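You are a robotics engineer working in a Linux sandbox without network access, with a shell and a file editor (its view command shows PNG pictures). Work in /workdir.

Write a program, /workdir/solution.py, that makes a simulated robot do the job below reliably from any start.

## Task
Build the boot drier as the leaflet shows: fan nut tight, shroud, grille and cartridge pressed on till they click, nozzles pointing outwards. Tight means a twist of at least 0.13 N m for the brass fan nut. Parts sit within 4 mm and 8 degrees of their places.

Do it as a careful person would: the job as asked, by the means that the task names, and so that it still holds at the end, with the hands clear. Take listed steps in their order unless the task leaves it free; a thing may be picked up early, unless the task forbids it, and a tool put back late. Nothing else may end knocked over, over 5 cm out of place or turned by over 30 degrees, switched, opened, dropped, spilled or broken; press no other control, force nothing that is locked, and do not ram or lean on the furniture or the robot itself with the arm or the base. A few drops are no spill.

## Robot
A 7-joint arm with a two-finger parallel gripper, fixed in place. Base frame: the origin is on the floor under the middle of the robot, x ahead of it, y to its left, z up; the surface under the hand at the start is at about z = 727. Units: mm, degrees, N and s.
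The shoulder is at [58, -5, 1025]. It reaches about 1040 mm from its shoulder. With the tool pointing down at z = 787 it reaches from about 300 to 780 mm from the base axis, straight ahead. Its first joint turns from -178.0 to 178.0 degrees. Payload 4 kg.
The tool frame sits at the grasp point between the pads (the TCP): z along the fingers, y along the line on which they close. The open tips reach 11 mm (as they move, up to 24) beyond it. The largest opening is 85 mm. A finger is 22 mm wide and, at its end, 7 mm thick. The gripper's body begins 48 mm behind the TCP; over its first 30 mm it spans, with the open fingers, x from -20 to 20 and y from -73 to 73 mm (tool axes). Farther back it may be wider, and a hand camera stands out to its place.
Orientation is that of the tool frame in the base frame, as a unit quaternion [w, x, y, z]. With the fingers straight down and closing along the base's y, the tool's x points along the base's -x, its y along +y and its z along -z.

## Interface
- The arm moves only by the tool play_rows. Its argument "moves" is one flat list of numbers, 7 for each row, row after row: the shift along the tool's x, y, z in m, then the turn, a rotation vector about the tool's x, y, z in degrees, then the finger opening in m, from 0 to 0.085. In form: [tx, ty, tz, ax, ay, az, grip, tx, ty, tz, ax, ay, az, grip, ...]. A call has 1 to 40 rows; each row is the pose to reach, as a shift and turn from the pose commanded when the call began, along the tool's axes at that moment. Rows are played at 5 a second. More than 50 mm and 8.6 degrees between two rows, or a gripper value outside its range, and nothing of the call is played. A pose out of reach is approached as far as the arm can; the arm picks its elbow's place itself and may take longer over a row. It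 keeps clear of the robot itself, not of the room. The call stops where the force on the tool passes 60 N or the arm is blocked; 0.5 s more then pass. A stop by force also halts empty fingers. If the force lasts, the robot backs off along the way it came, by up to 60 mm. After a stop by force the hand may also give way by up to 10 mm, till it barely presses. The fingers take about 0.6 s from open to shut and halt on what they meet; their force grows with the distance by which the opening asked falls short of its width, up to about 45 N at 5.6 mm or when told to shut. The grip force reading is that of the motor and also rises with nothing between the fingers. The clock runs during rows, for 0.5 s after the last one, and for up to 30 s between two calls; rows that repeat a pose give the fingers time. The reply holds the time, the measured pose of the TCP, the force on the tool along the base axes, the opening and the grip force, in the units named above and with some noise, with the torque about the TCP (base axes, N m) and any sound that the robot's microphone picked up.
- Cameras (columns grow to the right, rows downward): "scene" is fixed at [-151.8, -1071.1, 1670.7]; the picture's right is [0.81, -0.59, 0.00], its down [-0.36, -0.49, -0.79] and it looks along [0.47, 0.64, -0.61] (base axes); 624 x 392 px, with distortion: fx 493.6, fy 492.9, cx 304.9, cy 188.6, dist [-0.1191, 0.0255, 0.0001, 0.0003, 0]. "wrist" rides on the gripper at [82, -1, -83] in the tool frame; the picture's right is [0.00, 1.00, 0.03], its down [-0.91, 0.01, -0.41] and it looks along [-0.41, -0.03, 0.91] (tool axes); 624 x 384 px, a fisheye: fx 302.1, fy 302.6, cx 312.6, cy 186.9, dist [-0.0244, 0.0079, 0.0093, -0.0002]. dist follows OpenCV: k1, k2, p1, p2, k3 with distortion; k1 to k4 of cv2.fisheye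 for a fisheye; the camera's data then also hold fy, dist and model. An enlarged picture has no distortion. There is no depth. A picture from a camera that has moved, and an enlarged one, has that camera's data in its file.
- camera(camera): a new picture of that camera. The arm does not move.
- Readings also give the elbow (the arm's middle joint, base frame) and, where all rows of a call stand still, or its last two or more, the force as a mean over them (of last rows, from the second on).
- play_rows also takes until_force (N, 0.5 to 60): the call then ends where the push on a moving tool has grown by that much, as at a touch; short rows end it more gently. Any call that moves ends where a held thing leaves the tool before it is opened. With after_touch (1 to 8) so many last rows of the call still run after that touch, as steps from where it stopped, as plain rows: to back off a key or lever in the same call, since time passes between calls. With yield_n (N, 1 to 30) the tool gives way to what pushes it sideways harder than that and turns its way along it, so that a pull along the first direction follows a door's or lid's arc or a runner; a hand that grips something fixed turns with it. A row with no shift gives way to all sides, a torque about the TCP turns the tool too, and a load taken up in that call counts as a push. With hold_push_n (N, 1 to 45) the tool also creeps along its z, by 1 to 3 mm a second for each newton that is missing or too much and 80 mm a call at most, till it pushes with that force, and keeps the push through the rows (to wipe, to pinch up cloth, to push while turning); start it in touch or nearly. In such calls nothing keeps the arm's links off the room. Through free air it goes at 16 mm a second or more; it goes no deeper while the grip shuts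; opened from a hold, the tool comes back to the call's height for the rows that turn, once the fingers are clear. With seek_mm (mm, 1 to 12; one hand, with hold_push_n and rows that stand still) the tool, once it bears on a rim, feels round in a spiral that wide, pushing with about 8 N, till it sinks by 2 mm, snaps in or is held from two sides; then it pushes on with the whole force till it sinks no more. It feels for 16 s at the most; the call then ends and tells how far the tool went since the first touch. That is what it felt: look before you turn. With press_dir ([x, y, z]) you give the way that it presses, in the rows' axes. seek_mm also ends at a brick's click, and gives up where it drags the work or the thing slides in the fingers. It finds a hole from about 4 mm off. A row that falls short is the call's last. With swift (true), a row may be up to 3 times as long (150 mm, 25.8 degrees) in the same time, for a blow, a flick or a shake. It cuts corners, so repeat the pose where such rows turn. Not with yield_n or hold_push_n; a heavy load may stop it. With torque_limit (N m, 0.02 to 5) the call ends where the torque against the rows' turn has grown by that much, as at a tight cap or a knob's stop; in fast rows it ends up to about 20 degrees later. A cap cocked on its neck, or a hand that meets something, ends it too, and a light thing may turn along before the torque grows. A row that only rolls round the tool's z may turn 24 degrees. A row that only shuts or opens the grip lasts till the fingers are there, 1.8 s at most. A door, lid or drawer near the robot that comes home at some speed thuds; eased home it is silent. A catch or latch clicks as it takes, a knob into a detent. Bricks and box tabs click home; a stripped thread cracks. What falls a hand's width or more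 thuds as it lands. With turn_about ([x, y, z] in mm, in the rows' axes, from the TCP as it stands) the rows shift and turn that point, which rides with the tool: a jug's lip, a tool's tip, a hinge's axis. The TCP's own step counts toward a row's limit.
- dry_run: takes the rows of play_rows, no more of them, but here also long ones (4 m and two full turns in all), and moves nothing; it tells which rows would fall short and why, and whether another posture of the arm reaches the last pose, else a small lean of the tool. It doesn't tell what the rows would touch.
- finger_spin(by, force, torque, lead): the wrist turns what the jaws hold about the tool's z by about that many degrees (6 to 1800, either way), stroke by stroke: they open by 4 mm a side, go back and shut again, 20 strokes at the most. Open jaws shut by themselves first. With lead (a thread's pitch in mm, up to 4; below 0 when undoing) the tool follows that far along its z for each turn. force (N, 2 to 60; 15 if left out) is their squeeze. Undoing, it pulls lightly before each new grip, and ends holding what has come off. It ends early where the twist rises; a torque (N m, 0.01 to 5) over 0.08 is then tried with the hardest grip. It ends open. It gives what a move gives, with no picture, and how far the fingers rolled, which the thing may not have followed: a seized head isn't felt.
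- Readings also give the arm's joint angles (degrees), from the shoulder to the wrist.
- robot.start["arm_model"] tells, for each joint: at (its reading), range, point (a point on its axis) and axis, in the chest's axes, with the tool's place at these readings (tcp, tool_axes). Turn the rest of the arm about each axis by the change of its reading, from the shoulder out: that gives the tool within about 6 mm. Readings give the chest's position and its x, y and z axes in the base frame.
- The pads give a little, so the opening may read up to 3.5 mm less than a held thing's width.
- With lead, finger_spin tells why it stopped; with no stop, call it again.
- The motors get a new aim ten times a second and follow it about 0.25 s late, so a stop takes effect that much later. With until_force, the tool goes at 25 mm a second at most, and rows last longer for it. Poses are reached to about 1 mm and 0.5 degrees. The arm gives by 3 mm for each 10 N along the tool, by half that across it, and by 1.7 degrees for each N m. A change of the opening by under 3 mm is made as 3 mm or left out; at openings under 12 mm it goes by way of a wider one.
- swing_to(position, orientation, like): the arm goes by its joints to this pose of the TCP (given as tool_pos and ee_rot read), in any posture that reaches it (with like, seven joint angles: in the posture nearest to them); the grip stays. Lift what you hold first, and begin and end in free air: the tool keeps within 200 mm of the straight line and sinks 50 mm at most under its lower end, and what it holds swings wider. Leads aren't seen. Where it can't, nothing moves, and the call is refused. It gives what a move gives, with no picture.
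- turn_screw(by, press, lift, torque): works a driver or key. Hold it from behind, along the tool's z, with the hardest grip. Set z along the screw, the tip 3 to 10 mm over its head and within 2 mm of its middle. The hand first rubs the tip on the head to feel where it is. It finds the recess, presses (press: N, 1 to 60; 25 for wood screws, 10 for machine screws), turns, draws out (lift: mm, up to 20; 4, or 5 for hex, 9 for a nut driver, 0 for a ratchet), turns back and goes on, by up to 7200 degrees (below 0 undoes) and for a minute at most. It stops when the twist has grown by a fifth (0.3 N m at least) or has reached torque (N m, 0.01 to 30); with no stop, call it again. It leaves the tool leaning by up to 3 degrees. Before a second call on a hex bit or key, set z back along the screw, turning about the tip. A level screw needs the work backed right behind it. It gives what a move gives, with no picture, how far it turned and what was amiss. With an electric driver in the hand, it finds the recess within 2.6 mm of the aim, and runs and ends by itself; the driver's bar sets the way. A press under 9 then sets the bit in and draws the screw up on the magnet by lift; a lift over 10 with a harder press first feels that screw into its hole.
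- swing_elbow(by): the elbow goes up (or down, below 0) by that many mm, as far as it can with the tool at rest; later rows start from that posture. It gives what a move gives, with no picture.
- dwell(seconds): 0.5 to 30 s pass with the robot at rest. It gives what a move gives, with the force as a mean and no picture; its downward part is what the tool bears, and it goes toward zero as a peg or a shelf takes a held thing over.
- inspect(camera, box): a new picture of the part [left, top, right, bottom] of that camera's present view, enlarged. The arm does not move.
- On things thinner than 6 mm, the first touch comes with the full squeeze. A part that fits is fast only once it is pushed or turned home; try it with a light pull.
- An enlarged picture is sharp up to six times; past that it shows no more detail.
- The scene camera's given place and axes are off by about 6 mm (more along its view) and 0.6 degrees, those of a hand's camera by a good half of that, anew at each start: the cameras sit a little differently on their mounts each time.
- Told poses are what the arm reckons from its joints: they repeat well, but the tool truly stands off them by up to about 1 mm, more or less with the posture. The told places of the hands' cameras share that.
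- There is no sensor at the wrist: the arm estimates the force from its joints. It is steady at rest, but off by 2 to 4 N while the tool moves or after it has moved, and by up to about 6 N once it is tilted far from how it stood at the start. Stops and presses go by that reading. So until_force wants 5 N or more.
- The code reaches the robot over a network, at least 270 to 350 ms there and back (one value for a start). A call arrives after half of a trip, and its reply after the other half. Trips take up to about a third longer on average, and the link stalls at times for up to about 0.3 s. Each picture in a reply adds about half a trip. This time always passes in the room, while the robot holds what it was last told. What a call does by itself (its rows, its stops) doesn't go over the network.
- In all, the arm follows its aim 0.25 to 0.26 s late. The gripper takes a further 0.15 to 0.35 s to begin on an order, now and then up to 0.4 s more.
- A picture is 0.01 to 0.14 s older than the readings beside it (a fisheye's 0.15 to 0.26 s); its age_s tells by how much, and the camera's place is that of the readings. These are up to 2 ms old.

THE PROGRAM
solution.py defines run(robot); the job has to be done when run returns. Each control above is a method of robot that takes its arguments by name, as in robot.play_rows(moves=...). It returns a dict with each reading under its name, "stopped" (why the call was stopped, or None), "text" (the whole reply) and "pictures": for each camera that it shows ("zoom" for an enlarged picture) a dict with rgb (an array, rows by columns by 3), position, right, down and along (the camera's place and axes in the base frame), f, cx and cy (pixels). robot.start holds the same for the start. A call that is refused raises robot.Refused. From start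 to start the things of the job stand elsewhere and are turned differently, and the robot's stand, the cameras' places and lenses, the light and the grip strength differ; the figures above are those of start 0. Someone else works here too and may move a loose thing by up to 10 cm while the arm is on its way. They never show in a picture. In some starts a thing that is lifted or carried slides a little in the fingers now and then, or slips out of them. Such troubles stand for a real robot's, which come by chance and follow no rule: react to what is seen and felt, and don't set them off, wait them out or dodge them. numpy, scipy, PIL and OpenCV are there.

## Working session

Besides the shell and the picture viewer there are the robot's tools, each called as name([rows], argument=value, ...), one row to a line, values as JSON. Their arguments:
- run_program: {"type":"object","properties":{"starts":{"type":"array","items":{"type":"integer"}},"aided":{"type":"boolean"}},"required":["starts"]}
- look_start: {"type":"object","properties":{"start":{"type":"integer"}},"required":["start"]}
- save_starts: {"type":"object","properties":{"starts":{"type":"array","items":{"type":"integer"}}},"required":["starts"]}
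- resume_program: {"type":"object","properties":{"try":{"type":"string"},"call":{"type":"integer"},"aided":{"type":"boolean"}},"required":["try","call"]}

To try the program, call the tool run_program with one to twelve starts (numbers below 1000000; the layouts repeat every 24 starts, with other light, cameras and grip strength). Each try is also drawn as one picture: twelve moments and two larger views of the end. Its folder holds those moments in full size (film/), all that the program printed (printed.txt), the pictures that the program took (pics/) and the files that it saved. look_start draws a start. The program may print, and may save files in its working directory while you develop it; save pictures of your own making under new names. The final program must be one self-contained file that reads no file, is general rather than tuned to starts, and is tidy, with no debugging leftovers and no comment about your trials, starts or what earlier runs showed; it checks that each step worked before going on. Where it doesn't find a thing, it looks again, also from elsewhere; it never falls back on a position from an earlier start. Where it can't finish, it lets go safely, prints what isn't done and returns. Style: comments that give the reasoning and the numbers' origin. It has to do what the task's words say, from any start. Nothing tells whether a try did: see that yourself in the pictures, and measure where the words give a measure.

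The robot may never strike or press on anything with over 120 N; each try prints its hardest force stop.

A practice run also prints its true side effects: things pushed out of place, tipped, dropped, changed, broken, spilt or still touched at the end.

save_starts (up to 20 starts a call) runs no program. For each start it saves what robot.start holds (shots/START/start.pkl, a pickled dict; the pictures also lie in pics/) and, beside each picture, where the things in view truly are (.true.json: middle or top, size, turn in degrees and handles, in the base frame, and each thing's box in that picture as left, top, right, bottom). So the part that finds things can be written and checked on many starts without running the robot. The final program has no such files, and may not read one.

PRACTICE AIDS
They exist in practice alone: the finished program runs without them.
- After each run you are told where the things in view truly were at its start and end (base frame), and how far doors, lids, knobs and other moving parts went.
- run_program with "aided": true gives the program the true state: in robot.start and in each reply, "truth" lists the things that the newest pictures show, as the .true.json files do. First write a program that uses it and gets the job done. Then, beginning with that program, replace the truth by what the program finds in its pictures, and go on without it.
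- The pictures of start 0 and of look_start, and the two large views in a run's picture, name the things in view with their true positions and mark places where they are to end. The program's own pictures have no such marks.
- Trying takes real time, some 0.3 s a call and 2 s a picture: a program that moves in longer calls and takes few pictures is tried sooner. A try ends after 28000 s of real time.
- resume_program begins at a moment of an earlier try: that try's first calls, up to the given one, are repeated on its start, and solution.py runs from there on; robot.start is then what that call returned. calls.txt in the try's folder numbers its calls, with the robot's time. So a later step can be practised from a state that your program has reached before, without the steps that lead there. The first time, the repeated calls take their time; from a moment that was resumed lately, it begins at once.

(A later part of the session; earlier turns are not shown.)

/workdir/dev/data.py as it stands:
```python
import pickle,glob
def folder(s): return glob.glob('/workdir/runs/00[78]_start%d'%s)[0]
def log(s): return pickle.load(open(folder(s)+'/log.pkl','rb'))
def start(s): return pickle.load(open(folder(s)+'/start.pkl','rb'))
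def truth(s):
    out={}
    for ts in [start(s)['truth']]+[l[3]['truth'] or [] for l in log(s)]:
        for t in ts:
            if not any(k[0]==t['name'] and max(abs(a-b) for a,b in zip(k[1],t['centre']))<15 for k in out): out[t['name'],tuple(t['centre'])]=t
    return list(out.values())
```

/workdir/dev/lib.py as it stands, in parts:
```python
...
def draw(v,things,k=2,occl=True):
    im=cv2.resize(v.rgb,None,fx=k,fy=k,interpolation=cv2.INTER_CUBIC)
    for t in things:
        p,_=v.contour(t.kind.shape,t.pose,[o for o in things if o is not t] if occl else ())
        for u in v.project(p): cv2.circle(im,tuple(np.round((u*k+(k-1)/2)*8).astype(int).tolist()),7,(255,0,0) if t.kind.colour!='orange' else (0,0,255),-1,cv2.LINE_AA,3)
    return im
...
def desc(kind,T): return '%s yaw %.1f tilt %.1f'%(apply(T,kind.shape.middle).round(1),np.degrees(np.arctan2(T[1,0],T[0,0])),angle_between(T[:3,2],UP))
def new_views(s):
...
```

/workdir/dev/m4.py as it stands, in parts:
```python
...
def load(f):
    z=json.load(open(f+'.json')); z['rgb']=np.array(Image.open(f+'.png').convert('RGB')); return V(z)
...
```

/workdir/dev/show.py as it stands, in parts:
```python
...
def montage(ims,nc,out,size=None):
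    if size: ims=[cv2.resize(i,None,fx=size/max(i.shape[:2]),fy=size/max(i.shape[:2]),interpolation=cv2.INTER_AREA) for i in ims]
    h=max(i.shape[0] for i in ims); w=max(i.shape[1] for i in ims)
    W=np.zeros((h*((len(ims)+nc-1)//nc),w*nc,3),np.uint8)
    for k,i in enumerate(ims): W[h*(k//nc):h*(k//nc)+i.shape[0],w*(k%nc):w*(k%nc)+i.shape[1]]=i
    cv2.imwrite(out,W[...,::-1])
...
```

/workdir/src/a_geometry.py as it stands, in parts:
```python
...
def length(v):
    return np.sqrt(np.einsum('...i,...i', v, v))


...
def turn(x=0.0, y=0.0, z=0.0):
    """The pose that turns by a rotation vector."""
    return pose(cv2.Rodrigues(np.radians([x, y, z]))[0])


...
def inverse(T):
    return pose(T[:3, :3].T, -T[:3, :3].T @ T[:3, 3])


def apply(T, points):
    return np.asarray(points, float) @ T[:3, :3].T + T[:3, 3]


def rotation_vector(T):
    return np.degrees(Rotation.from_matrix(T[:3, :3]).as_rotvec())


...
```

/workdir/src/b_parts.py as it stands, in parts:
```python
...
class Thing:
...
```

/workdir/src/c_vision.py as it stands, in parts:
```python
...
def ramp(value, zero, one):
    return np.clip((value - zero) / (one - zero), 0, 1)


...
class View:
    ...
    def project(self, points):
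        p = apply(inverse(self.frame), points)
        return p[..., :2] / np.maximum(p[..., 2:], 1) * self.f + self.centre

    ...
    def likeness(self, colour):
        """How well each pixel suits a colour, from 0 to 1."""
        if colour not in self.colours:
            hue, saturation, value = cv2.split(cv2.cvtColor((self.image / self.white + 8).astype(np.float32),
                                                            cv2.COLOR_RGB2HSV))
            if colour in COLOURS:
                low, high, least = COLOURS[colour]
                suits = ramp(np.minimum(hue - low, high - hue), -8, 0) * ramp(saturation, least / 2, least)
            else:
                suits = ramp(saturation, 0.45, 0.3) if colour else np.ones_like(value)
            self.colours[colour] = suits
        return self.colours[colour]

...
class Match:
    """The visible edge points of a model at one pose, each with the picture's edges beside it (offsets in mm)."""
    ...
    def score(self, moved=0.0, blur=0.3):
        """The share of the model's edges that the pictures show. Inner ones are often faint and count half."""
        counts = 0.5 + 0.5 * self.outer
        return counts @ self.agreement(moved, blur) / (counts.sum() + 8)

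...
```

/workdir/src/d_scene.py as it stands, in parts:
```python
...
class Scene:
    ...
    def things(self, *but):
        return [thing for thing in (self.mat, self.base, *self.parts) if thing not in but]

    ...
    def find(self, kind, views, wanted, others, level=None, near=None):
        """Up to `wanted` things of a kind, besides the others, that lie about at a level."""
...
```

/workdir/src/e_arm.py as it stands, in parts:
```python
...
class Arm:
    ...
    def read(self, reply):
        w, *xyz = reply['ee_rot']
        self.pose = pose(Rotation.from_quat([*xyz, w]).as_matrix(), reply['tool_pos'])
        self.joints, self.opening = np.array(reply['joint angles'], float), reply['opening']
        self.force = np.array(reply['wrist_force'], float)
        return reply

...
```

```bash
cd /workdir && cat src/d_scene.py src/e_arm.py solution.py dev/lib.py dev/t3.py
```

```text
# ---------------------------------------------------------------------------
# The scene: what is known of the things on the table.
# ---------------------------------------------------------------------------

def levelled(kind, where, within):
    """The pose laid flat on the nearest face, if that lies within so many degrees."""
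    up = where[2, :3]
    faces = [*np.eye(3), *-np.eye(3)] if kind.folds else [UP, -UP, unit(up * (1, 1, 0))]
    face = max(faces, key=lambda f: f @ up)
    if angle_between(face, up) > within:
        return where
    return turn_about(apply(where, kind.shape.middle), aligning(where[:3, :3] @ face, UP)) @ where


class Scene:
    def __init__(self, mat, base):
        self.mat, self.base, self.parts = mat, base, []

    @property
    def level(self):
        return self.mat.pose[2, 3]

    def things(self, *but):
        return [thing for thing in (self.mat, self.base, *self.parts) if thing not in but]

    def height(self, points):
        """How far points are from the mat or the table."""
        slab = MAT.shape.solids[0]
        return np.minimum(slab.own_distance(apply(slab.into @ inverse(self.mat.pose), points)),
                          points[..., 2] - self.level + MAT_HEIGHT)

    def from_mat(self, points):
        """How far points lie beside the mat."""
        return length(np.maximum(np.abs(apply(inverse(self.mat.pose), points)[..., :2]) - np.divide(MAT_SIZE, 2), 0))

    def footing(self, thing, others):
        """1 if the thing can rest where it is seen, 0 if nothing known props it up, -1 if it is sunk in."""
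        skin = thing.skin
        clear = self.height(skin)
        if clear.min() < -4:
            return -1
        if any(gap(self.mat.pose @ hole, thing.pose)[0] < 6 for hole in DUCT_HOLES + NOZZLE_HOLES):
            return 1
        for other in others:
            if np.linalg.norm(other.middle - thing.middle) < other.kind.shape.radius + thing.kind.shape.radius:
                clear = np.minimum(clear, other.distance(skin))
        if np.mean(clear < -4) > 0.03:
            return -1
        feet = skin[clear < 3.5, :2].astype(np.float32)
        return int(len(feet) > 0 and cv2.pointPolygonTest(cv2.convexHull(feet), skin.mean(0)[:2].tolist(), True) > -6)

    def best_of(self, kind, rough, views, others):
        """Fits several rough poses of one thing and gives the one that explains the most, with its score."""
        starts, radius = [], kind.shape.radius
        for where, eye in rough:
            # A thing's outline looks much alike from its two ends.
            flipped = where @ turn_about(kind.shape.middle, (180, 0, 0))
            for start in (levelled(kind, where, 25), levelled(kind, flipped, 25), where):
                if start[2, 2] > 0.99 or start[:3, 2] @ where[:3, 2] > 0 or len(starts) == 1:
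                    if not any(np.all(np.less(difference(kind, start, s), (radius / 4, 10))) for s, _ in starts):
                        starts.append((start, eye))
            if len(starts) >= 10:
                break
        starts = sorted((in_depth(kind, start, eye, views, others[1:], 24) for start, eye in starts), key=lambda s: -s[1])
        best, fitted = (-np.inf, None, 0.0), []
        for where, score in starts[:6]:
            if score < max(0.28, 0.7 * starts[0][1]):
                break
            flat = np.allclose(levelled(kind, where, 25), where)
            where, _ = fit(kind, where, views, others[1:], (radius / 7 + 1, radius / 10 + 1), doubt(10, (0.5, 0.5, 15) if flat else 15))
            if any(np.all(np.less(difference(kind, where, other), (1.5, 3))) for other in fitted):
                continue
            fitted.append(where)
            where, score = fit(kind, where, views, others, (radius / 10 + 1, radius / 20 + 1, 2))
            footing = self.footing(Thing(kind, where), others)
            evidence = Match(kind, where, views, others, 2).evidence() * (1 if footing else 0.6)
            if footing >= 0 and evidence > best[0]:
                best = (evidence, where, (score - 0.1 * (1 - footing)) * colour_share(Thing(kind, where), views, others))
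        return best[1:]

    def find(self, kind, views, wanted, others, level=None, near=None):
        """Up to `wanted` things of a kind, besides the others, that lie about at a level."""
        level = self.level if level is None else level
        rough, found = [], []
        for _, where, view in proposals(kind, views, others, level + 0.7 * kind.shape.middle[2], within=lambda p: self.from_mat(p) < 220):
            way = apply(where, kind.shape.middle) - view.eye
            lowest = np.min(kind.shape.skin @ where[2, :3]) + where[2, 3]
            rough.append((shift(*way * (level - lowest) / way[2]) @ where, view.eye))
        spots = np.reshape([apply(where, kind.shape.middle)[:2] for where, _ in rough], (-1, 2))
        left = np.ones(len(rough), bool)
        for _ in range(8 + 4 * wanted):
            if not left.any() or sum(score > 0.6 for score, _ in found) >= wanted:
                break
            group = left & (np.linalg.norm(spots - spots[left][0], axis=1) < 0.4 * kind.shape.radius + 4)
            left &= ~group
            sure = [thing for score, thing in found if score > 0.6]
            where, score = self.best_of(kind, itertools.compress(rough, group), views, others + sure)
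            LOG.append((kind.name, score, where))
            if score > 0.4:
                thing = Thing(kind, where)
                rivals = [f for f in found if overlap(thing, f[1])]
                if all(score > rival for rival, _ in rivals):
                    found = [f for f in found if f not in rivals] + [(score, thing)]
        return [thing for _, thing in sorted(found, key=lambda f: -f[0])[:wanted]]


def colour_share(thing, views, others):
    """From 0 to 1: whether the thing has its kind's colour all over."""
    suits, skin = [np.zeros(1)], thing.skin[::3]
    for view in views:
        if view.covers(thing.middle, 0):
            x, y = view.project(skin[view.shows(skin, others)]).round().astype(int).T
            bright = view.image[y, x].mean(1) / np.median(view.image[::16, ::16])
            shade = {'light': ramp(bright, 0.7, 1.1), 'dark': ramp(bright, 1.3, 0.9)}.get(thing.kind.colour, 1)
            suits.append(view.likeness(thing.kind.colour)[y, x] * shade)
    return ramp(np.concatenate(suits).mean(), 0.4, 0.75)


def overlap(a, b):
    """Whether two things claim the same room."""
    return np.linalg.norm(a.middle - b.middle) < 15 or np.mean(a.distance(b.skin) < -1) > 0.04
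LOG = []


# ---------------------------------------------------------------------------
# The arm and its camera.
# ---------------------------------------------------------------------------

# From the arm's model: shoulder, link lengths and joint ranges. Its small sideways offsets are left out.
SHOULDER = np.array([60.0, 0.0, 1024.8])
UPPER_ARM, FOREARM, HAND_LENGTH = 420.8, 314.4, 309.5
JOINT_LOW = np.array([-175, -126, -175, 2, -175, -117, -175])
JOINT_HIGH = np.array([175, 126, 175, 145, 175, 117, 175])
SWIVELS = np.arange(-60, 61, 15)


def bends(about_z, about_y):
    """Rotation matrices for turns about z and then about the new y."""
    a, b = np.broadcast_arrays(np.radians(about_z), np.radians(about_y))
    ca, sa, cb, sb = np.cos(a), np.sin(a), np.cos(b), np.sin(b)
    return np.stack([ca * cb, -sa, ca * sb, sa * cb, ca, sa * sb, -sb, 0 * a, cb], -1).reshape(*a.shape, 3, 3)


def forward(joints):
    """The tool's pose and the elbow's place at these joint angles."""
    upper, lower, wrist, roll = bends([joints[0], -joints[2], -joints[4], 180 - joints[6]], [*joints[1::2], 0])
    elbow, axes = SHOULDER + UPPER_ARM * upper[:, 2], upper @ lower @ wrist @ roll
    return pose(axes, elbow + FOREARM * upper @ lower[:, 2] + HAND_LENGTH * axes[:, 2]), elbow


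def postures(tool, margin=10):
    """Rows of joint angles that reach a pose with the elbow up, each joint that far inside its range."""
    wrist = tool[:3, 3] - HAND_LENGTH * tool[:3, 2] - SHOULDER
    span = np.linalg.norm(wrist)
    if not 240 < span < UPPER_ARM + FOREARM - 1:
        return np.zeros((0, 7))
    along = (span ** 2 + UPPER_ARM ** 2 - FOREARM ** 2) / (2 * span)
    side, swivel = unit(np.cross(UP, wrist)), np.radians(SWIVELS)[:, None]
    elbow = unit(wrist) * along + np.sqrt(UPPER_ARM ** 2 - along ** 2) * (
        np.cos(swivel) * np.cross(unit(wrist), side) + np.sin(swivel) * side)
    ahead = np.where(elbow[:, :2] @ wrist[:2] < 0, -1, 1)
    q1, q2 = np.degrees([np.arctan2(ahead * elbow[:, 1], ahead * elbow[:, 0]), ahead * np.arccos(elbow[:, 2] / UPPER_ARM)])
    upper = bends(q1, q2)
    lower = np.einsum('nij,ni->nj', upper, unit(wrist - elbow))
    q3, q4 = np.degrees([-np.arctan2(lower[:, 1], lower[:, 0]), np.arccos(lower[:, 2])])
    m = (upper @ bends(-q3, q4)).transpose(0, 2, 1) @ tool[:3, :3] * (-1, -1, 1)
    rows = np.vstack([np.c_[q1, q2, q3, q4, np.degrees(np.c_[-np.arctan2(s * m[:, 1, 2], s * m[:, 0, 2]),
                                                             s * np.arccos(np.clip(m[:, 2, 2], -1, 1)),
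                                                             -np.arctan2(s * m[:, 2, 1], -s * m[:, 2, 0])])]
                      for s in (1, -1)])
    return rows[np.all((rows > JOINT_LOW + margin) & (rows < JOINT_HIGH - margin), 1)]


def awkwardness(joints):
    """A cost for postures with the elbow turned aside, or back towards the mast, or with joints near their ends."""
    room = np.minimum(joints - JOINT_LOW, JOINT_HIGH - joints)
    return np.abs(joints[..., 2]) / 60 + np.sum(ramp(room, 35, 5) ** 2, -1) + 2 * ramp(joints[..., 1], 0, -15)


def nearest_posture(tool, joints, margin=10):
    rows = postures(tool, margin)
    return rows[np.argmin(np.linalg.norm(rows - joints, axis=1))] if len(rows) else None


class Arm:
    def __init__(self, robot):
        self.robot, self.asked_opening = robot, 85.0
        self.read(robot.start)
        self.lens = lens = robot.start['pictures']['wrist']
        self.mount = inverse(self.pose) @ pose(np.c_[lens['right'], lens['down'], lens['along']], lens['position'])
        self.mount_error, self.white = np.eye(4), np.ones(3)

    def read(self, reply):
        w, *xyz = reply['ee_rot']
        self.pose = pose(Rotation.from_quat([*xyz, w]).as_matrix(), reply['tool_pos'])
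        self.joints, self.opening = np.array(reply['joint angles'], float), reply['opening']
        self.force = np.array(reply['wrist_force'], float)
        return reply

    def play(self, poses, **options):
        """Plays poses as rows. They count from the measured pose, so the arm's steady sag drops out."""
        steps = [inverse(self.pose) @ T for T in poses]
        rows = [[*step[:3, 3] / 1000, *rotation_vector(step), self.asked_opening / 1000] for step in steps]
        return self.read(self.robot.play_rows(moves=np.round(rows, 6).ravel().tolist(), **options))

    def line(self, goal, speed=150, rest=0, **options):
        """Goes straight to a pose at so many mm a second (five rows) and stays there for `rest` rows."""
        distance, angle = gap(self.pose, goal)
        count = int(np.clip(np.ceil(max(5 * distance / speed, angle / 6)), 1, 40 - rest))
        return self.play([blend(self.pose, goal, min(1, (i + 1) / count)) for i in range(count + rest)], **options)

    def jaws(self, opening):
        self.asked_opening = float(np.clip(opening, 0, 85))
        return self.play([self.pose])

    def swing(self, goal, joints):
        x, y, z, w = Rotation.from_matrix(goal[:3, :3]).as_quat().tolist()
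        return self.read(self.robot.swing_to(position=goal[:3, 3].tolist(), orientation=[w, x, y, z], like=joints.tolist()))

    def picture(self, point, radius):
        """A view of a ball round a point. The fisheye is near enough equiangular for choosing the box."""
        p = apply(inverse(self.pose @ self.mount @ self.mount_error), point)
        middle = unit(p[:2]) * np.radians(angle_between(p, UP)) * self.lens['f'] + (self.lens['cx'], self.lens['cy'])
        size = np.array(np.shape(self.lens['rgb'])[1::-1])
        half = np.clip(self.lens['f'] * np.arctan(radius / np.linalg.norm(p)), 40, size[1] / 2)
        middle = np.clip(middle, half, size - half)
        reply = self.robot.inspect(camera='wrist', box=np.r_[middle - half, middle + half].round().astype(int).tolist())
        return View(reply['pictures']['zoom'], self.mount_error, self.white, Thing(hand(round(self.opening)), self.pose))

    def looking(self, eye, point, heading):
        """The tool's pose that puts the camera at `eye` with the point 12 degrees over its axis, clear of the fingers."""
        along = unit(np.subtract(point, eye))
        right = unit(np.cross(along, turn(z=heading)[:3, 0]))
        return pose(np.c_[right, np.cross(along, right), along], eye) @ turn(x=-12) @ inverse(self.mount)
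import glob,sys,pickle,time,contextlib
for _f in sorted(glob.glob('/workdir/src/*.py')): exec(compile(open(_f).read(),_f,'exec'))
np.set_printoptions(precision=1,suppress=True,linewidth=170)
def run(robot):
  arm=Arm(robot); log=[]
  def go(cands):
    best=None
    for c,T in cands:
        for q in postures(T):
            k=c+awkwardness(q)+np.abs(q-arm.joints).max()/200
            if best is None or k<best[0]: best=(k,T,q)
    if best is None: print('none'); return False
    _,T,q=best; t=time.time(); q0=arm.joints; c0=go.c
    try: r=arm.swing(T,q)
    except robot.Refused as e:
        print('refused',e,q0,q); return go([c for c in cands if c[1] is not T])
    go.c=r['clock']; print('swing %.1f real %.1f sim'%(time.time()-t,go.c-c0),'dq %.0f'%np.abs(q-q0).max(),q,arm.joints-q,np.array(gap(T,arm.pose)),np.array(gap(forward(arm.joints)[0],arm.pose)),r['stopped']); return True
  go.c=0
  def shot(p,r,tag):
    v=arm.picture(p,r); log.append((tag,arm.pose,dict(rgb=v.rgb,position=v.told[:3,3],right=v.told[:3,0],down=v.told[:3,1],along=v.told[:3,2],f=v.f,cx=v.centre[0]+.5,cy=v.centre[1]+.5))); return v
  with contextlib.redirect_stdout(open('out.txt','w')):
   try:
    pickle.dump(robot.start.get('truth'),open('truth.pkl','wb')); print(robot.start['chest position'])
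    vs=[]
    for y in (-200,20,240):
        p=np.array([630,y,740.]); go([(0,arm.looking([570,y*.9,1280],p,0))]); vs.append(shot(p,330,'first'))
    px=np.vstack([v.image[::8,::8].reshape(-1,3) for v in vs]); px=px[(px.max(1)<240)&(px.min(1)>25)]; w=np.median(px/px.mean(1,keepdims=True),0)
    for v in vs: v.white=w
    R=[]
    for sc,T,v in proposals(BASE,vs,[],790,lean=40)[:2]:
        for a in (0,180): R.append(fit(BASE,in_depth(BASE,levelled(BASE,T,50)@turn(z=a),v.eye,vs,(),60)[0],vs,(),(20,12,8,4,2)))
    B=max(R,key=lambda r:r[1])[0]; print([r[1] for r in R]); R=[]
    for sc,T,v in proposals(RACK,vs,[],B[2,3]+9,lean=40)[:3]:
        T=fit(RACK,in_depth(RACK,levelled(RACK,T,50),v.eye,vs,(),20)[0],vs,(),(12,8,4,2),doubt(10,(.05,.05,10)))[0]
        R+=[fit(MAT,T@turn_about(RACK.shape.middle,(0,0,a)),vs,(),(15,10,6,3),doubt(10,(.05,.05,10))) for a in (0,180)]
    M=max(R,key=lambda r:r[1])[0]; print([r[1] for r in R]); pickle.dump((B,M),open('first.pkl','wb'))
    for i,x in enumerate((-480,-255,-30,195,420)):
        for y in (-150,50,250)[::1-2*(i%2)]:
            p=apply(M,[x,y,0]); az=np.degrees(np.arctan2(p[1],p[0]))
            if go([(abs(b)/100,arm.looking(p+480*UP-b*unit(p*(1,1,0)),p,az)) for b in range(-40,300,40)]): shot(p,235,'survey')
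    p=apply(B,[0,0,65]); az=np.degrees(np.arctan2(p[1],p[0]))
    for side,lean,head in ((100,35,0),(180,15,120),(180,40,0),(180,15,-120),(-100,35,0)):
        if go([(abs(d)/30+abs(h)/30+l/10,arm.looking(p+340*(turn(z=az+side+d)@turn(y=lean+l))[:3,2],p,az+head+h)) for d in (-40,-20,0,20,40) for h in (-40,-20,0,20,40) for l in (0,10,20)]):
            shot(p,140,'cal')
            if side==100: arm.read(robot.dwell(seconds=1)); shot(p,140,'again')
   finally: pickle.dump(log,open('log.pkl','wb')); sys.stdout.flush()
import sys,glob,time,pickle
sys.path.insert(0,'/workdir/dev')
for _f in sorted(glob.glob('/workdir/src/*.py')): exec(compile(open(_f).read(),_f,'exec'))
from show import montage,lab
import data
np.set_printoptions(precision=2,suppress=True,linewidth=170)
def draw(v,things,k=2,occl=True):
    im=cv2.resize(v.rgb,None,fx=k,fy=k,interpolation=cv2.INTER_CUBIC)
    for t in things:
        p,_=v.contour(t.kind.shape,t.pose,[o for o in things if o is not t] if occl else ())
        for u in v.project(p): cv2.circle(im,tuple(np.round((u*k+(k-1)/2)*8).astype(int).tolist()),7,(255,0,0) if t.kind.colour!='orange' else (0,0,255),-1,cv2.LINE_AA,3)
    return im
def old_views(s):
    L=data.log(s); vs=[View(l[3],np.eye(4),np.ones(3),Thing(hand(85),l[1])) for l in L]
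    px=np.vstack([v.image[::8,::8].reshape(-1,3) for v in vs[:5]]); px=px[(px.max(1)<240)&(px.min(1)>25)]
    w=np.median(px/px.mean(1,keepdims=True),0)
    for v in vs: v.white=w
    return vs
NAMES={'base':'boot drier base','drip dish':'grey drip dish','long duct':'long white duct','short duct':'short yellow duct','nozzle':'orange nozzle','fan rotor':'black fan rotor'}
def desc(kind,T): return '%s yaw %.1f tilt %.1f'%(apply(T,kind.shape.middle).round(1),np.degrees(np.arctan2(T[1,0],T[0,0])),angle_between(T[:3,2],UP))
def new_views(s):
    d='/workdir/runs/011_start%d/'%s; L=pickle.load(open(d+'log.pkl','rb')); vs={}
    for l in L: vs.setdefault(l[0],[]).append(View(l[2],np.eye(4),np.ones(3),Thing(hand(85),l[1])))
    px=np.vstack([v.image[::8,::8].reshape(-1,3) for v in vs['first']]); px=px[(px.max(1)<240)&(px.min(1)>25)]
    w=np.median(px/px.mean(1,keepdims=True),0); B,M=pickle.load(open(d+'first.pkl','rb')); A=sum(vs.values(),[])
    for v in A: v.white=w
    b=Thing(BASE,B); err,sc=calibrate(b,vs['cal'],np.eye(4))
    for v in A: v.frame=v.told@err
    M,ms=fit(MAT,M,vs['survey'],[b],(15,10,6,3,2),doubt(10,(.05,.05,10)))
    return vs,Scene(Thing(MAT,M),b),pickle.load(open(d+'truth.pkl','rb')),(err,sc,ms)
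from lib import *
cal=pickle.load(open('cal.pkl','rb')); M=pickle.load(open('mat.pkl','rb'))
def one(s):
    t=time.time(); out=[]; line=''
    if s>100:
        vs=old_views(s-100); sv=vs[:5]
        for v in vs: v.frame=v.told@cal[s-100][0]
        sc=Scene(Thing(MAT,M[s-100]),Thing(BASE,cal[s-100][1])); tr=data.truth(s-100)
    else:
        vs,sc,tr,(err,bs,ms)=new_views(s); sv=vs['survey']
        out.append('   base %.2f mat %.2f %s %s z %.1f'%(bs,ms,sc.base.middle-tr[0]['centre'],err[:3,3]-cal[s][0][:3,3],sc.level-tr[-1]['foot_top_z'][0]))
    for kind in (SHROUD,NOZZLE,SHORT,CARTRIDGE,NUT,GRILLE,DISH,LONG,FILTER,ROTOR):
        LOG.clear(); got=sc.find(kind,sv,kind.count,sc.things()); sc.parts+=got
        S=[[l[1] for l in LOG if l[2] is g.pose][0] for g in got]; F=[l[1] for l in LOG if l[2] is not None and not any(overlap(Thing(kind,l[2]),g) for g in got)]
        line+=' %s %.2f/%.2f'%(kind.name.split()[-1][:3],min(S+[1]),max(F+[0]))
        if len(got)<kind.count: out.append('   MISSING '+kind.name)
        for g,x in zip(got,S):
            T=[a for a in tr if a['name']==NAMES.get(kind.name)]
            if T:
                a=min(T,key=lambda a:np.linalg.norm(g.middle-a['centre']))
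                if np.linalg.norm(g.middle-a['centre'])>4 or abs(angle_between(g.pose[:3,2],UP)-a['tilt'])>5: out.append('   WRONG %s %.2f %s %s %s'%(kind.name,x,desc(kind,g.pose),a['centre'],a['tilt']))
            elif abs(angle_between(g.pose[:3,2],UP)-(90 if kind is CARTRIDGE else 0))>9: out.append('   odd %s %.2f %s'%(kind.name,x,desc(kind,g.pose)))
    pickle.dump([(t.kind.name,t.pose) for t in sc.things()],open('scene%d.pkl'%s,'wb'))
    return '\n'.join(['%d %.0fs'%(s,time.time()-t)+line]+out)
if __name__=='__main__':
    from multiprocessing import Pool
    for r in Pool(2).imap(one,list(map(int,sys.argv[1:])) or (24,25,27,29,31,32,34,46)): print(r)
```

```bash
cd /workdir/dev && export OMP_NUM_THREADS=1 && cat > t4.py <<'E'
from lib import *
for s in (24,29,32):
    vs,sc,tr,(err,bs,ms)=new_views(s)
    print(s,'base',bs,'mat',ms,err[:3,3],rotation_vector(err))
    print([round(Match(MAT,sc.mat.pose,[v],[sc.base],3).score(),2) for v in vs['survey']])
    a,b=vs['cal'][0],vs['again'][0]
    print('again',gap(a.told,b.told),cv2.phaseCorrelate(a.image.mean(2),b.image.mean(2)),[round(v.grain,1) for v in vs['survey']])
    if s==29:
        montage([draw(v,sc.things(),1) for v in vs['survey'][3:9]],3,'/tmp/a.png')
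E
sed -n 1,30p show.py; python t4.py
```

```text
import pickle,sys,cv2,numpy as np
def montage(ims,nc,out,size=None):
    if size: ims=[cv2.resize(i,None,fx=size/max(i.shape[:2]),fy=size/max(i.shape[:2]),interpolation=cv2.INTER_AREA) for i in ims]
    h=max(i.shape[0] for i in ims); w=max(i.shape[1] for i in ims)
    W=np.zeros((h*((len(ims)+nc-1)//nc),w*nc,3),np.uint8)
    for k,i in enumerate(ims): W[h*(k//nc):h*(k//nc)+i.shape[0],w*(k%nc):w*(k%nc)+i.shape[1]]=i
    cv2.imwrite(out,W[...,::-1])
def lab(im,t):
    im=np.ascontiguousarray(im).copy(); cv2.putText(im,str(t),(5,28),0,1,(255,255,0),2); return im
24 base 0.788268380102826 mat 0.5749800416060982 [ 1.17 -0.38 -1.47] [-0.19  0.35 -0.02]
[np.float64(0.65), np.float64(0.47), np.float64(0.49), np.float64(0.5), np.float64(0.54), np.float64(0.57), np.float64(0.67), np.float64(0.69), np.float64(0.49), np.float64(0.41), np.float64(0.55), np.float64(0.46), np.float64(0.65), np.float64(0.57), np.float64(0.46)]
again (np.float64(0.14142135623740634), np.float64(0.013146784001015533)) ((0.6665361672103245, 0.5989232225255705), 1.03512504171875) [np.float32(2.6), np.float32(2.6), np.float32(2.5), np.float32(2.7), np.float32(2.8), np.float32(2.7), np.float32(2.8), np.float32(2.8), np.float32(2.8), np.float32(2.9), np.float32(3.1), np.float32(2.9), np.float32(2.7), np.float32(2.7), np.float32(2.7)]
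29 base 0.7863381336061342 mat 0.39244096332230693 [-1.91 -3.55  2.  ] [ 0.07  0.25 -0.48]
[np.float64(0.31), np.float64(0.28), np.float64(0.0), np.float64(0.51), np.float64(0.41), np.float64(0.34), np.float64(0.33), np.float64(0.42), np.float64(0.43), np.float64(0.42), np.float64(0.44), np.float64(0.31), np.float64(0.17), np.float64(0.47), np.float64(0.4)]
again (np.float64(0.09999999999990905), np.float64(0.010207926242101541)) ((1.3985932251919735, 0.5909945102808933), 0.87229238546875) [np.float32(1.7), np.float32(1.7), np.float32(1.6), np.float32(1.8), np.float32(2.0), np.float32(2.0), np.float32(2.1), np.float32(2.1), np.float32(2.0), np.float32(2.1), np.float32(2.2), np.float32(2.3), np.float32(2.3), np.float32(2.1), np.float32(1.8)]
32 base 0.7460426346661372 mat 0.3933686066484908 [-2.07 -1.86  0.86] [-0.36  0.19  0.42]
[np.float64(0.2), np.float64(0.27), np.float64(0.33), np.float64(0.36), np.float64(0.48), np.float64(0.3), np.float64(0.46), np.float64(0.5), np.float64(0.08), np.float64(0.25), np.float64(0.52), np.float64(0.37), np.float64(0.34), np.float64(0.46), np.float64(0.25)]
again (np.float64(0.14142135623726126), np.float64(0.018630926834912336)) ((-0.23491104727014545, -0.45370111934863644), 0.77853168625) [np.float32(1.7), np.float32(1.6), np.float32(1.5), np.float32(1.7), np.float32(2.0), np.float32(1.8), np.float32(1.8), np.float32(2.0), np.float32(1.9), np.float32(1.7), np.float32(2.0), np.float32(2.1), np.float32(1.9), np.float32(1.7), np.float32(1.6)]
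```

View /tmp/a.png

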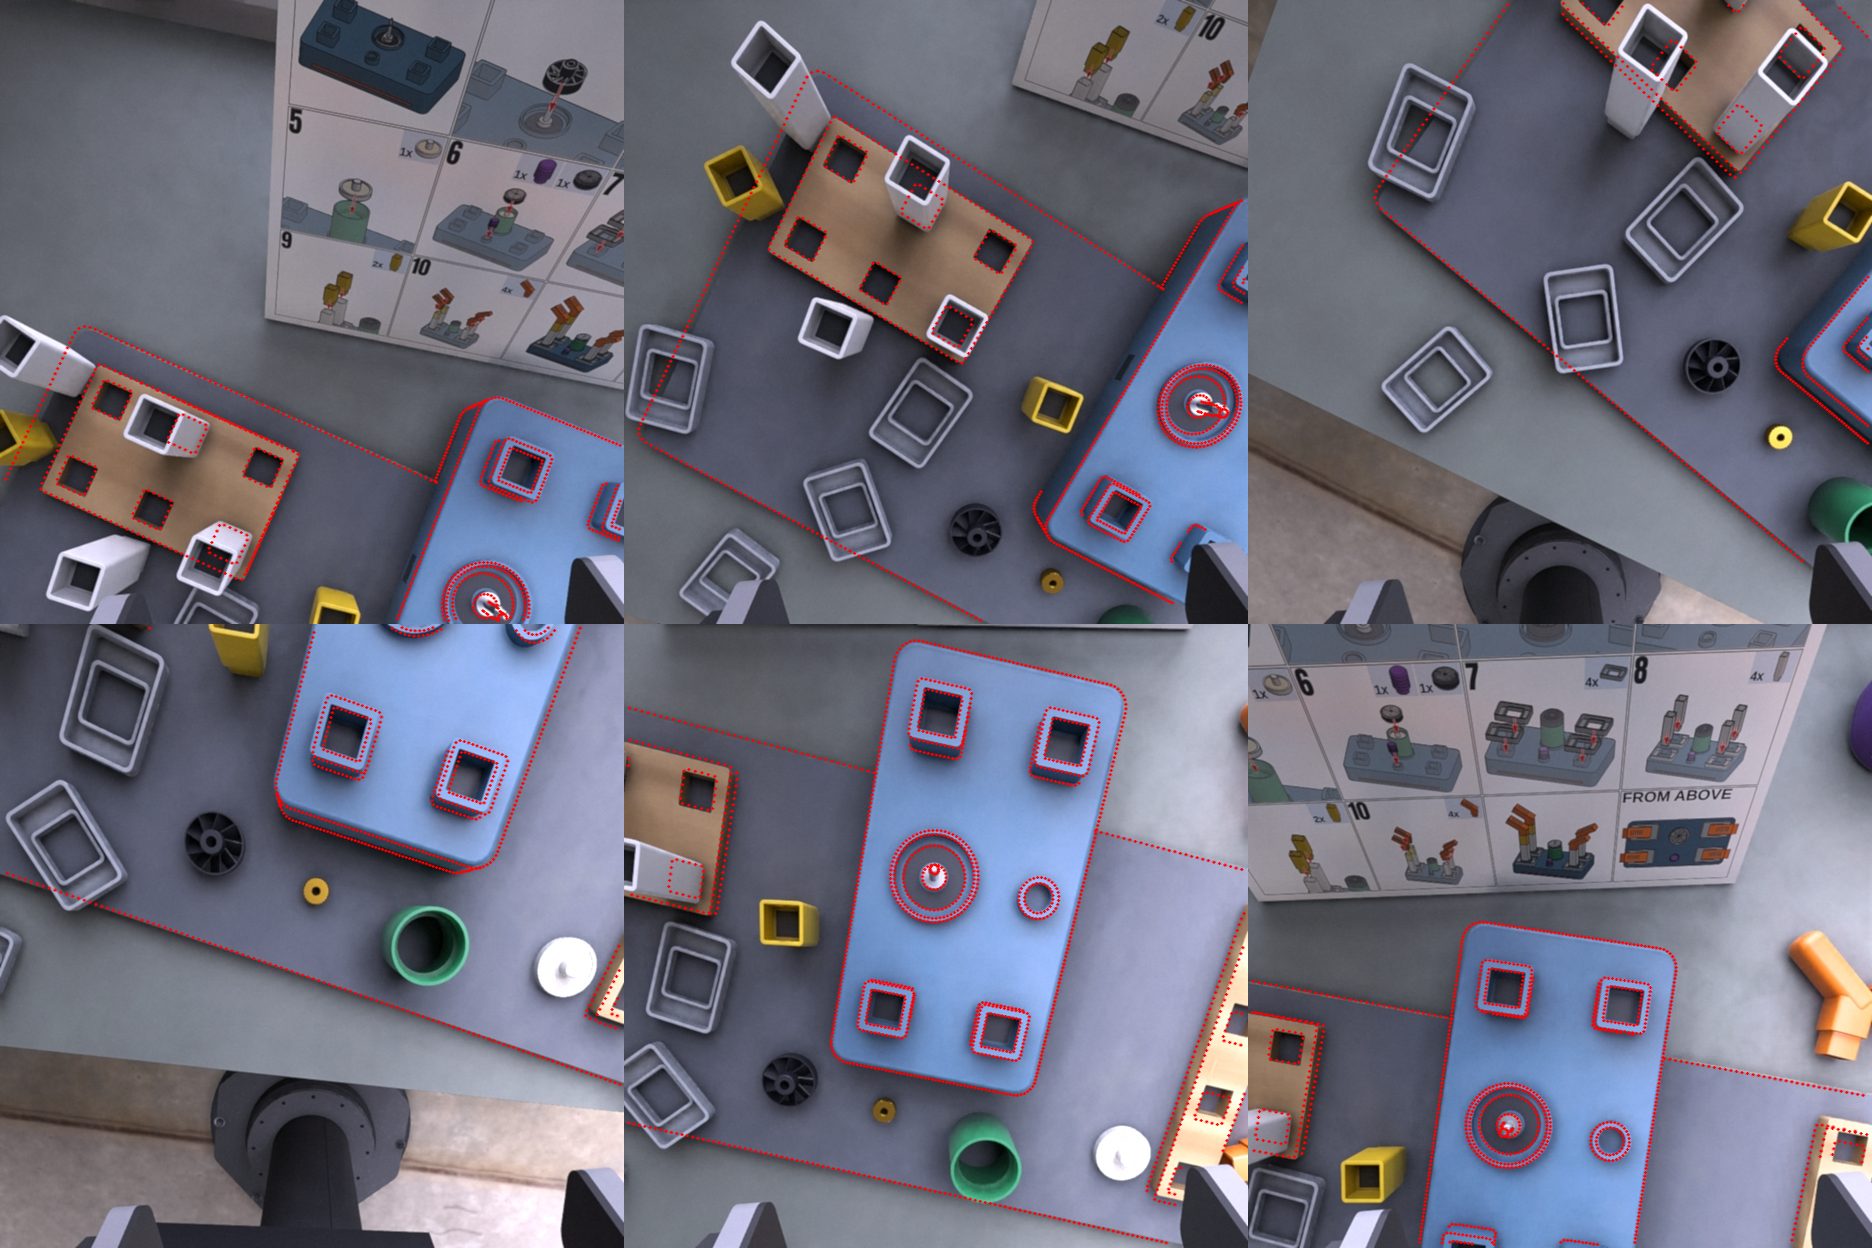

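```bash
cd /workdir/dev && export OMP_NUM_THREADS=1 && cat >> lib.py <<'E'
KINDS={k.name:k for k in (MAT,BASE,ROTOR,NUT,SHROUD,FILTER,CARTRIDGE,GRILLE,DISH,LONG,SHORT,NOZZLE)}
def crops(vs,p,things,r=60,n=3,size=300):
    vs=sorted(vs,key=lambda v:length(v.project(p)-v.size/2))[:n]; out=[]
    for v in vs:
        h=r*v.f/length(p-v.eye); k=max(1,round(size/2/h)); im=draw(v,things,k); c=v.project(p)*k
        out.append(cv2.resize(cv2.getRectSubPix(im,(int(2*h*k),)*2,tuple(c.tolist())),(size,size),interpolation=cv2.INTER_AREA))
    return out+[np.zeros((size,size,3),np.uint8)]*(n-len(out))
E
cat > t4.py <<'E'
from lib import *
ims=[]
for s in (24,25,27,34,46):
    vs,sc,tr,_=new_views(s); P=[Thing(KINDS[n],T) for n,T in pickle.load(open('scene%d.pkl'%s,'rb'))]
    N=[a for a in tr if a['name']=='orange nozzle']; print(s,len(N),[desc(NOZZLE,t.pose) for t in P if t.kind is NOZZLE])
    for a in N:
        if min(length(t.middle-a['centre']) for t in P if t.kind is NOZZLE)>10:
            print(s,a['centre'],a['tilt'],apply(inverse(sc.mat.pose),a['centre'])); ims+=crops(vs['survey'],np.array(a['centre']),P,90)
    LOG.clear(); sc.find(NOZZLE,vs['survey'],4,sc.things()); print([(round(l[1],2),desc(NOZZLE,l[2]) if l[2] is not None else None) for l in LOG][:6])
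montage(ims,6,'/tmp/a.png')
E
python t4.py
```

```text
24 4 ['[ 341.7 -449.6  755.5] yaw 124.7 tilt 90.3', '[ 490.8 -464.4  787.9] yaw -92.4 tilt 3.7']
24 [649.0, -565.0, 756.0] 90 [364.3  138.53  17.8 ]
24 [519.0, -508.0, 756.0] 90 [314.1    5.76  17.8 ]
[(np.float64(0.67), '[ 341.7 -449.6  755.5] yaw 124.7 tilt 90.3'), (0.0, None), (np.float64(0.28), '[591.4 249.4 788.6] yaw 142.5 tilt 0.2'), (np.float64(0.27), '[590.8 248.8 789. ] yaw 143.0 tilt 1.1'), (np.float64(0.06), '[ 649.3 -566.   755.7] yaw -159.1 tilt 90.1'), (np.float64(0.3), '[624.6 223.4 790.5] yaw -37.1 tilt 2.7')]
25 4 ['[ 417.1 -290.   764.6] yaw 136.2 tilt 90.5', '[ 662.  -386.   765.1] yaw -108.0 tilt 89.6', '[ 572.8 -313.2  796.5] yaw -88.6 tilt 3.2']
25 [722.0, -307.0, 799.0] 3 [270.11 124.29  50.79]
[(np.float64(0.76), '[ 417.1 -290.   764.6] yaw 136.2 tilt 90.5'), (np.float64(0.66), '[ 662.  -386.   765.1] yaw -108.0 tilt 89.6'), (np.float64(0.33), '[626.9 382.7 798.2] yaw -32.1 tilt 0.8'), (np.float64(0.34), '[589.5 405.7 796.9] yaw 147.3 tilt 0.8'), (np.float64(0.14), '[ 725.7 -302.9  801.6] yaw 91.8 tilt 170.5'), (np.float64(0.32), '[620.  411.8 797.9] yaw 56.6 tilt 1.0')]
27 4 ['[ 607.7 -276.7  781.5] yaw 115.3 tilt 0.8', '[ 653.9 -362.9  748.7] yaw -68.5 tilt 89.5', '[ 740.6 -269.6  780.8] yaw -84.2 tilt 2.9']
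27 [886.0, -313.0, 746.0] 99 [329.63 190.71  13.38]
[(np.float64(0.59), '[ 653.9 -362.9  748.7] yaw -68.5 tilt 89.5'), (np.float64(0.32), '[ 884.4 -313.7  745.7] yaw 103.9 tilt 98.9'), (0.0, None), (np.float64(0.32), '[715.6 477.  771. ] yaw 67.1 tilt 0.8'), (np.float64(0.14), '[666.7 249.8 776.5] yaw -172.7 tilt 159.0'), (np.float64(0.22), '[727.4 447.2 770.4] yaw -26.0 tilt 0.9')]
34 4 ['[ 595.1 -387.   767.9] yaw -66.0 tilt 89.7', '[ 448.6 -262.5  800.3] yaw -8.7 tilt 3.9', '[ 536.9 -274.8  800.2] yaw -92.5 tilt 3.4']
34 [688.0, -279.0, 802.0] 3 [272.06 126.03  50.73]
[(np.float64(0.69), '[ 595.1 -387.   767.9] yaw -66.0 tilt 89.7'), (np.float64(0.25), '[654.6 302.6 817.3] yaw -2.4 tilt 7.9'), (np.float64(0.24), '[631.5 331.2 800.8] yaw 91.5 tilt 4.7'), (np.float64(0.29), '[630.5 287.9 802. ] yaw -86.2 tilt 9.0'), (np.float64(0.66), '[ 448.6 -262.5  800.3] yaw -8.7 tilt 3.9'), (np.float64(0.17), '[687.4 443.8 801. ] yaw 50.8 tilt 1.0')]
46 4 ['[ 456.4 -327.2  759.3] yaw 43.4 tilt 90.3', '[ 609.6 -312.8  759.1] yaw -170.7 tilt 90.6', '[ 807.6 -230.7  756.1] yaw 78.2 tilt 97.0']
46 [663.0, -217.0, 792.0] 3 [271.93  50.46  50.07]
[(np.float64(0.69), '[ 456.4 -327.2  759.3] yaw 43.4 tilt 90.3'), (np.float64(0.48), '[ 807.6 -230.7  756.1] yaw 78.2 tilt 97.0'), (0.0, None), (np.float64(0.26), '[617.5 412.  805.2] yaw -86.7 tilt 5.0'), (np.float64(0.34), '[579.7 400.8 792.3] yaw 61.6 tilt 0.6'), (np.float64(0.53), '[ 609.6 -312.8  759.1] yaw -170.7 tilt 90.6')]
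```

View /tmp/a.png

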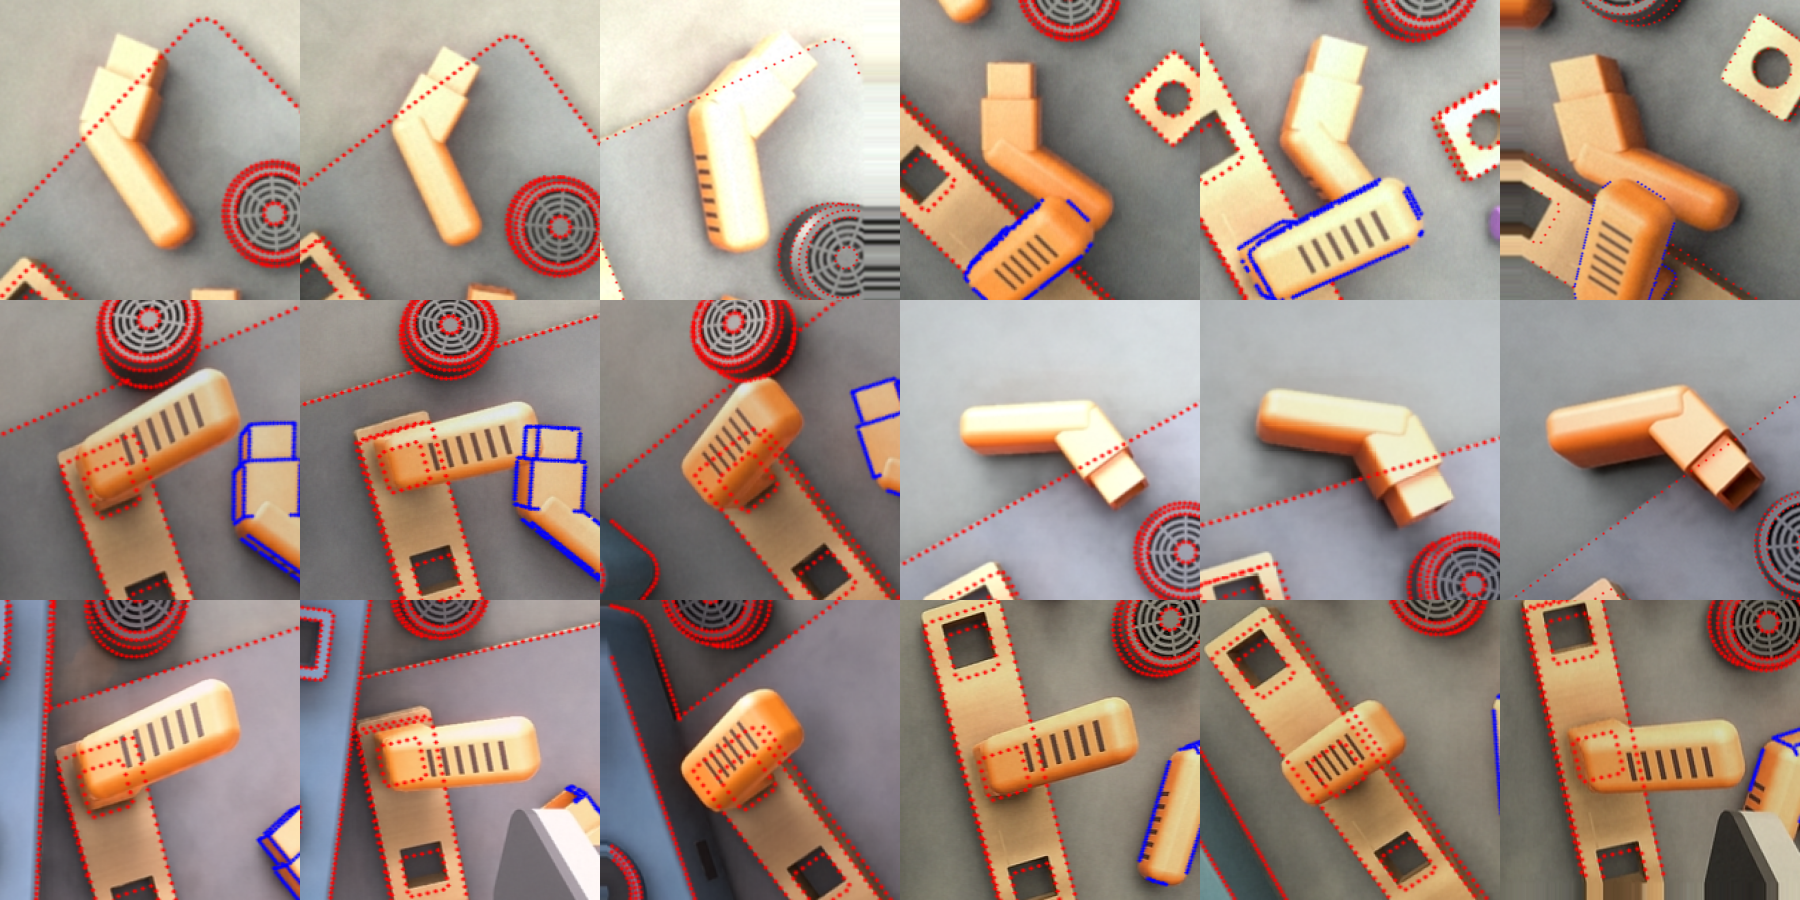

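```bash
cd /workdir && export OMP_NUM_THREADS=1 && python - <<'E'
import re
p='src/c_vision.py'; s=open(p).read()
s=s.replace("""                suits = ramp(np.minimum(hue - low, high - hue), -8, 0) * ramp(saturation, least / 2, least)
""","""                suits = ramp(np.minimum(hue - low, high - hue), -8, 0) * ramp(saturation, least / 2, least)
                # Where the colour's strongest channel is burnt out, hue and saturation say nothing against it.
                suits = np.maximum(suits, 0.9 * ramp(self.image[..., round((low + high) / 240) % 3], 240, 250))
""")
open(p,'w').write(s)
p='src/d_scene.py'; s=open(p).read()
s=s.replace("""    def find(self, kind, views, wanted, others, level=None, near=None):""","""    def in_racks(self, kind, views, others):
        \"\"\"Rough poses of things that stand in the racks, where little of their outline shows from above.\"\"\"
        for hole in DUCT_HOLES + NOZZLE_HOLES if kind in (LONG, SHORT, NOZZLE) else ():
            poses = [self.mat.pose @ hole @ turn(z=90 * k) for k in range(4 // kind.folds)]
            scores = [Match(kind, where, views, others, 6).score(blur=2.5) for where in poses]
            if max(scores) > 0.5:
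                where = poses[np.argmax(scores)]
                yield where, apply(where, 500 * UP)

    def find(self, kind, views, wanted, others, level=None):""")
s=s.replace("rough, found = [], []","rough, found = list(self.in_racks(kind, views, others)), []")
open(p,'w').write(s)
E
cd dev; python t3.py 24 25 27 31 34 46
```

```text
24 42s shr 0.64/0.00 noz 0.40/0.30 duc 0.70/0.00 car 0.41/0.00 nut 0.64/0.00 gri 0.85/0.00 dis 0.73/0.00 duc 0.66/0.00 fil 0.71/0.00 rot 0.51/0.10
   base 0.79 mat 0.58 [-0.36  0.46 -0.67] [ 1.07 -0.05 -0.56] z -0.6
   WRONG nozzle 0.40 [ 537.1 -494.5  778.9] yaw 0.1 tilt 89.2 [519.0, -508.0, 756.0] 90
   odd fan nut 0.64 [ 476.1 -160.8  744.7] yaw 53.4 tilt 179.4
25 43s shr 0.71/0.00 noz 0.57/0.35 duc 0.64/0.00 car 0.58/0.00 nut 0.68/0.00 gri 0.79/0.00 dis 0.71/0.00 duc 0.70/0.00 fil 1.00/0.33 rot 0.60/0.35
   base 0.81 mat 0.58 [ 1.08 -0.59 -0.7 ] [-1.15 -0.55  0.4 ] z -1.0
   MISSING nozzle
   odd fan nut 0.68 [ 558.3 -111.6  753.8] yaw -90.1 tilt 173.1
   odd grille 0.79 [ 790.4 -334.6  754.4] yaw 157.6 tilt 18.6
   MISSING filter
27 43s shr 0.66/0.00 noz 0.57/0.33 duc 0.50/0.00 car 0.41/0.00 nut 0.62/0.00 gri 0.61/0.00 dis 0.75/0.00 duc 0.64/0.30 fil 0.55/0.47 rot 0.57/0.28
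   base 0.78 mat 0.60 [-0.04  0.14  0.28] [ 0.11  0.42 -1.11] z 0.4
   MISSING nozzle
   odd fan nut 0.62 [573.   19.8 738.3] yaw -45.5 tilt 176.2
   odd filter 0.55 [ 588.3 -160.3  745.8] yaw -17.1 tilt 12.8
31 38s shr 0.75/0.00 noz 0.56/0.34 duc 0.61/0.00 car 0.54/0.00 nut 0.76/0.00 gri 0.81/0.00 dis 0.75/0.00 duc 0.69/0.33 fil 1.00/0.39 rot 0.64/0.00
   base 0.78 mat 0.60 [-0.68 -0.3  -0.09] [-1.51  0.91 -0.96] z 0.2
   MISSING filter
34 44s shr 0.70/0.00 noz 0.61/0.28 duc 0.65/0.00 car 0.58/0.00 nut 1.00/0.00 gri 0.76/0.00 dis 0.67/0.00 duc 0.78/0.00 fil 0.74/0.00 rot 0.59/0.23
   base 0.82 mat 0.60 [-0.41 -0.82 -0.1 ] [ 0.8  -0.92  0.72] z 0.2
   MISSING nozzle
   MISSING fan nut
46 39s shr 0.66/0.00 noz 0.48/0.34 duc 0.62/0.00 car 0.53/0.00 nut 0.64/0.00 gri 0.75/0.00 dis 0.70/0.00 duc 0.66/0.00 fil 0.73/0.00 rot 0.60/0.00
   base 0.81 mat 0.55 [-0.21  0.53 -0.03] [-0.2   0.69 -0.79] z -0.1
   MISSING nozzle
```

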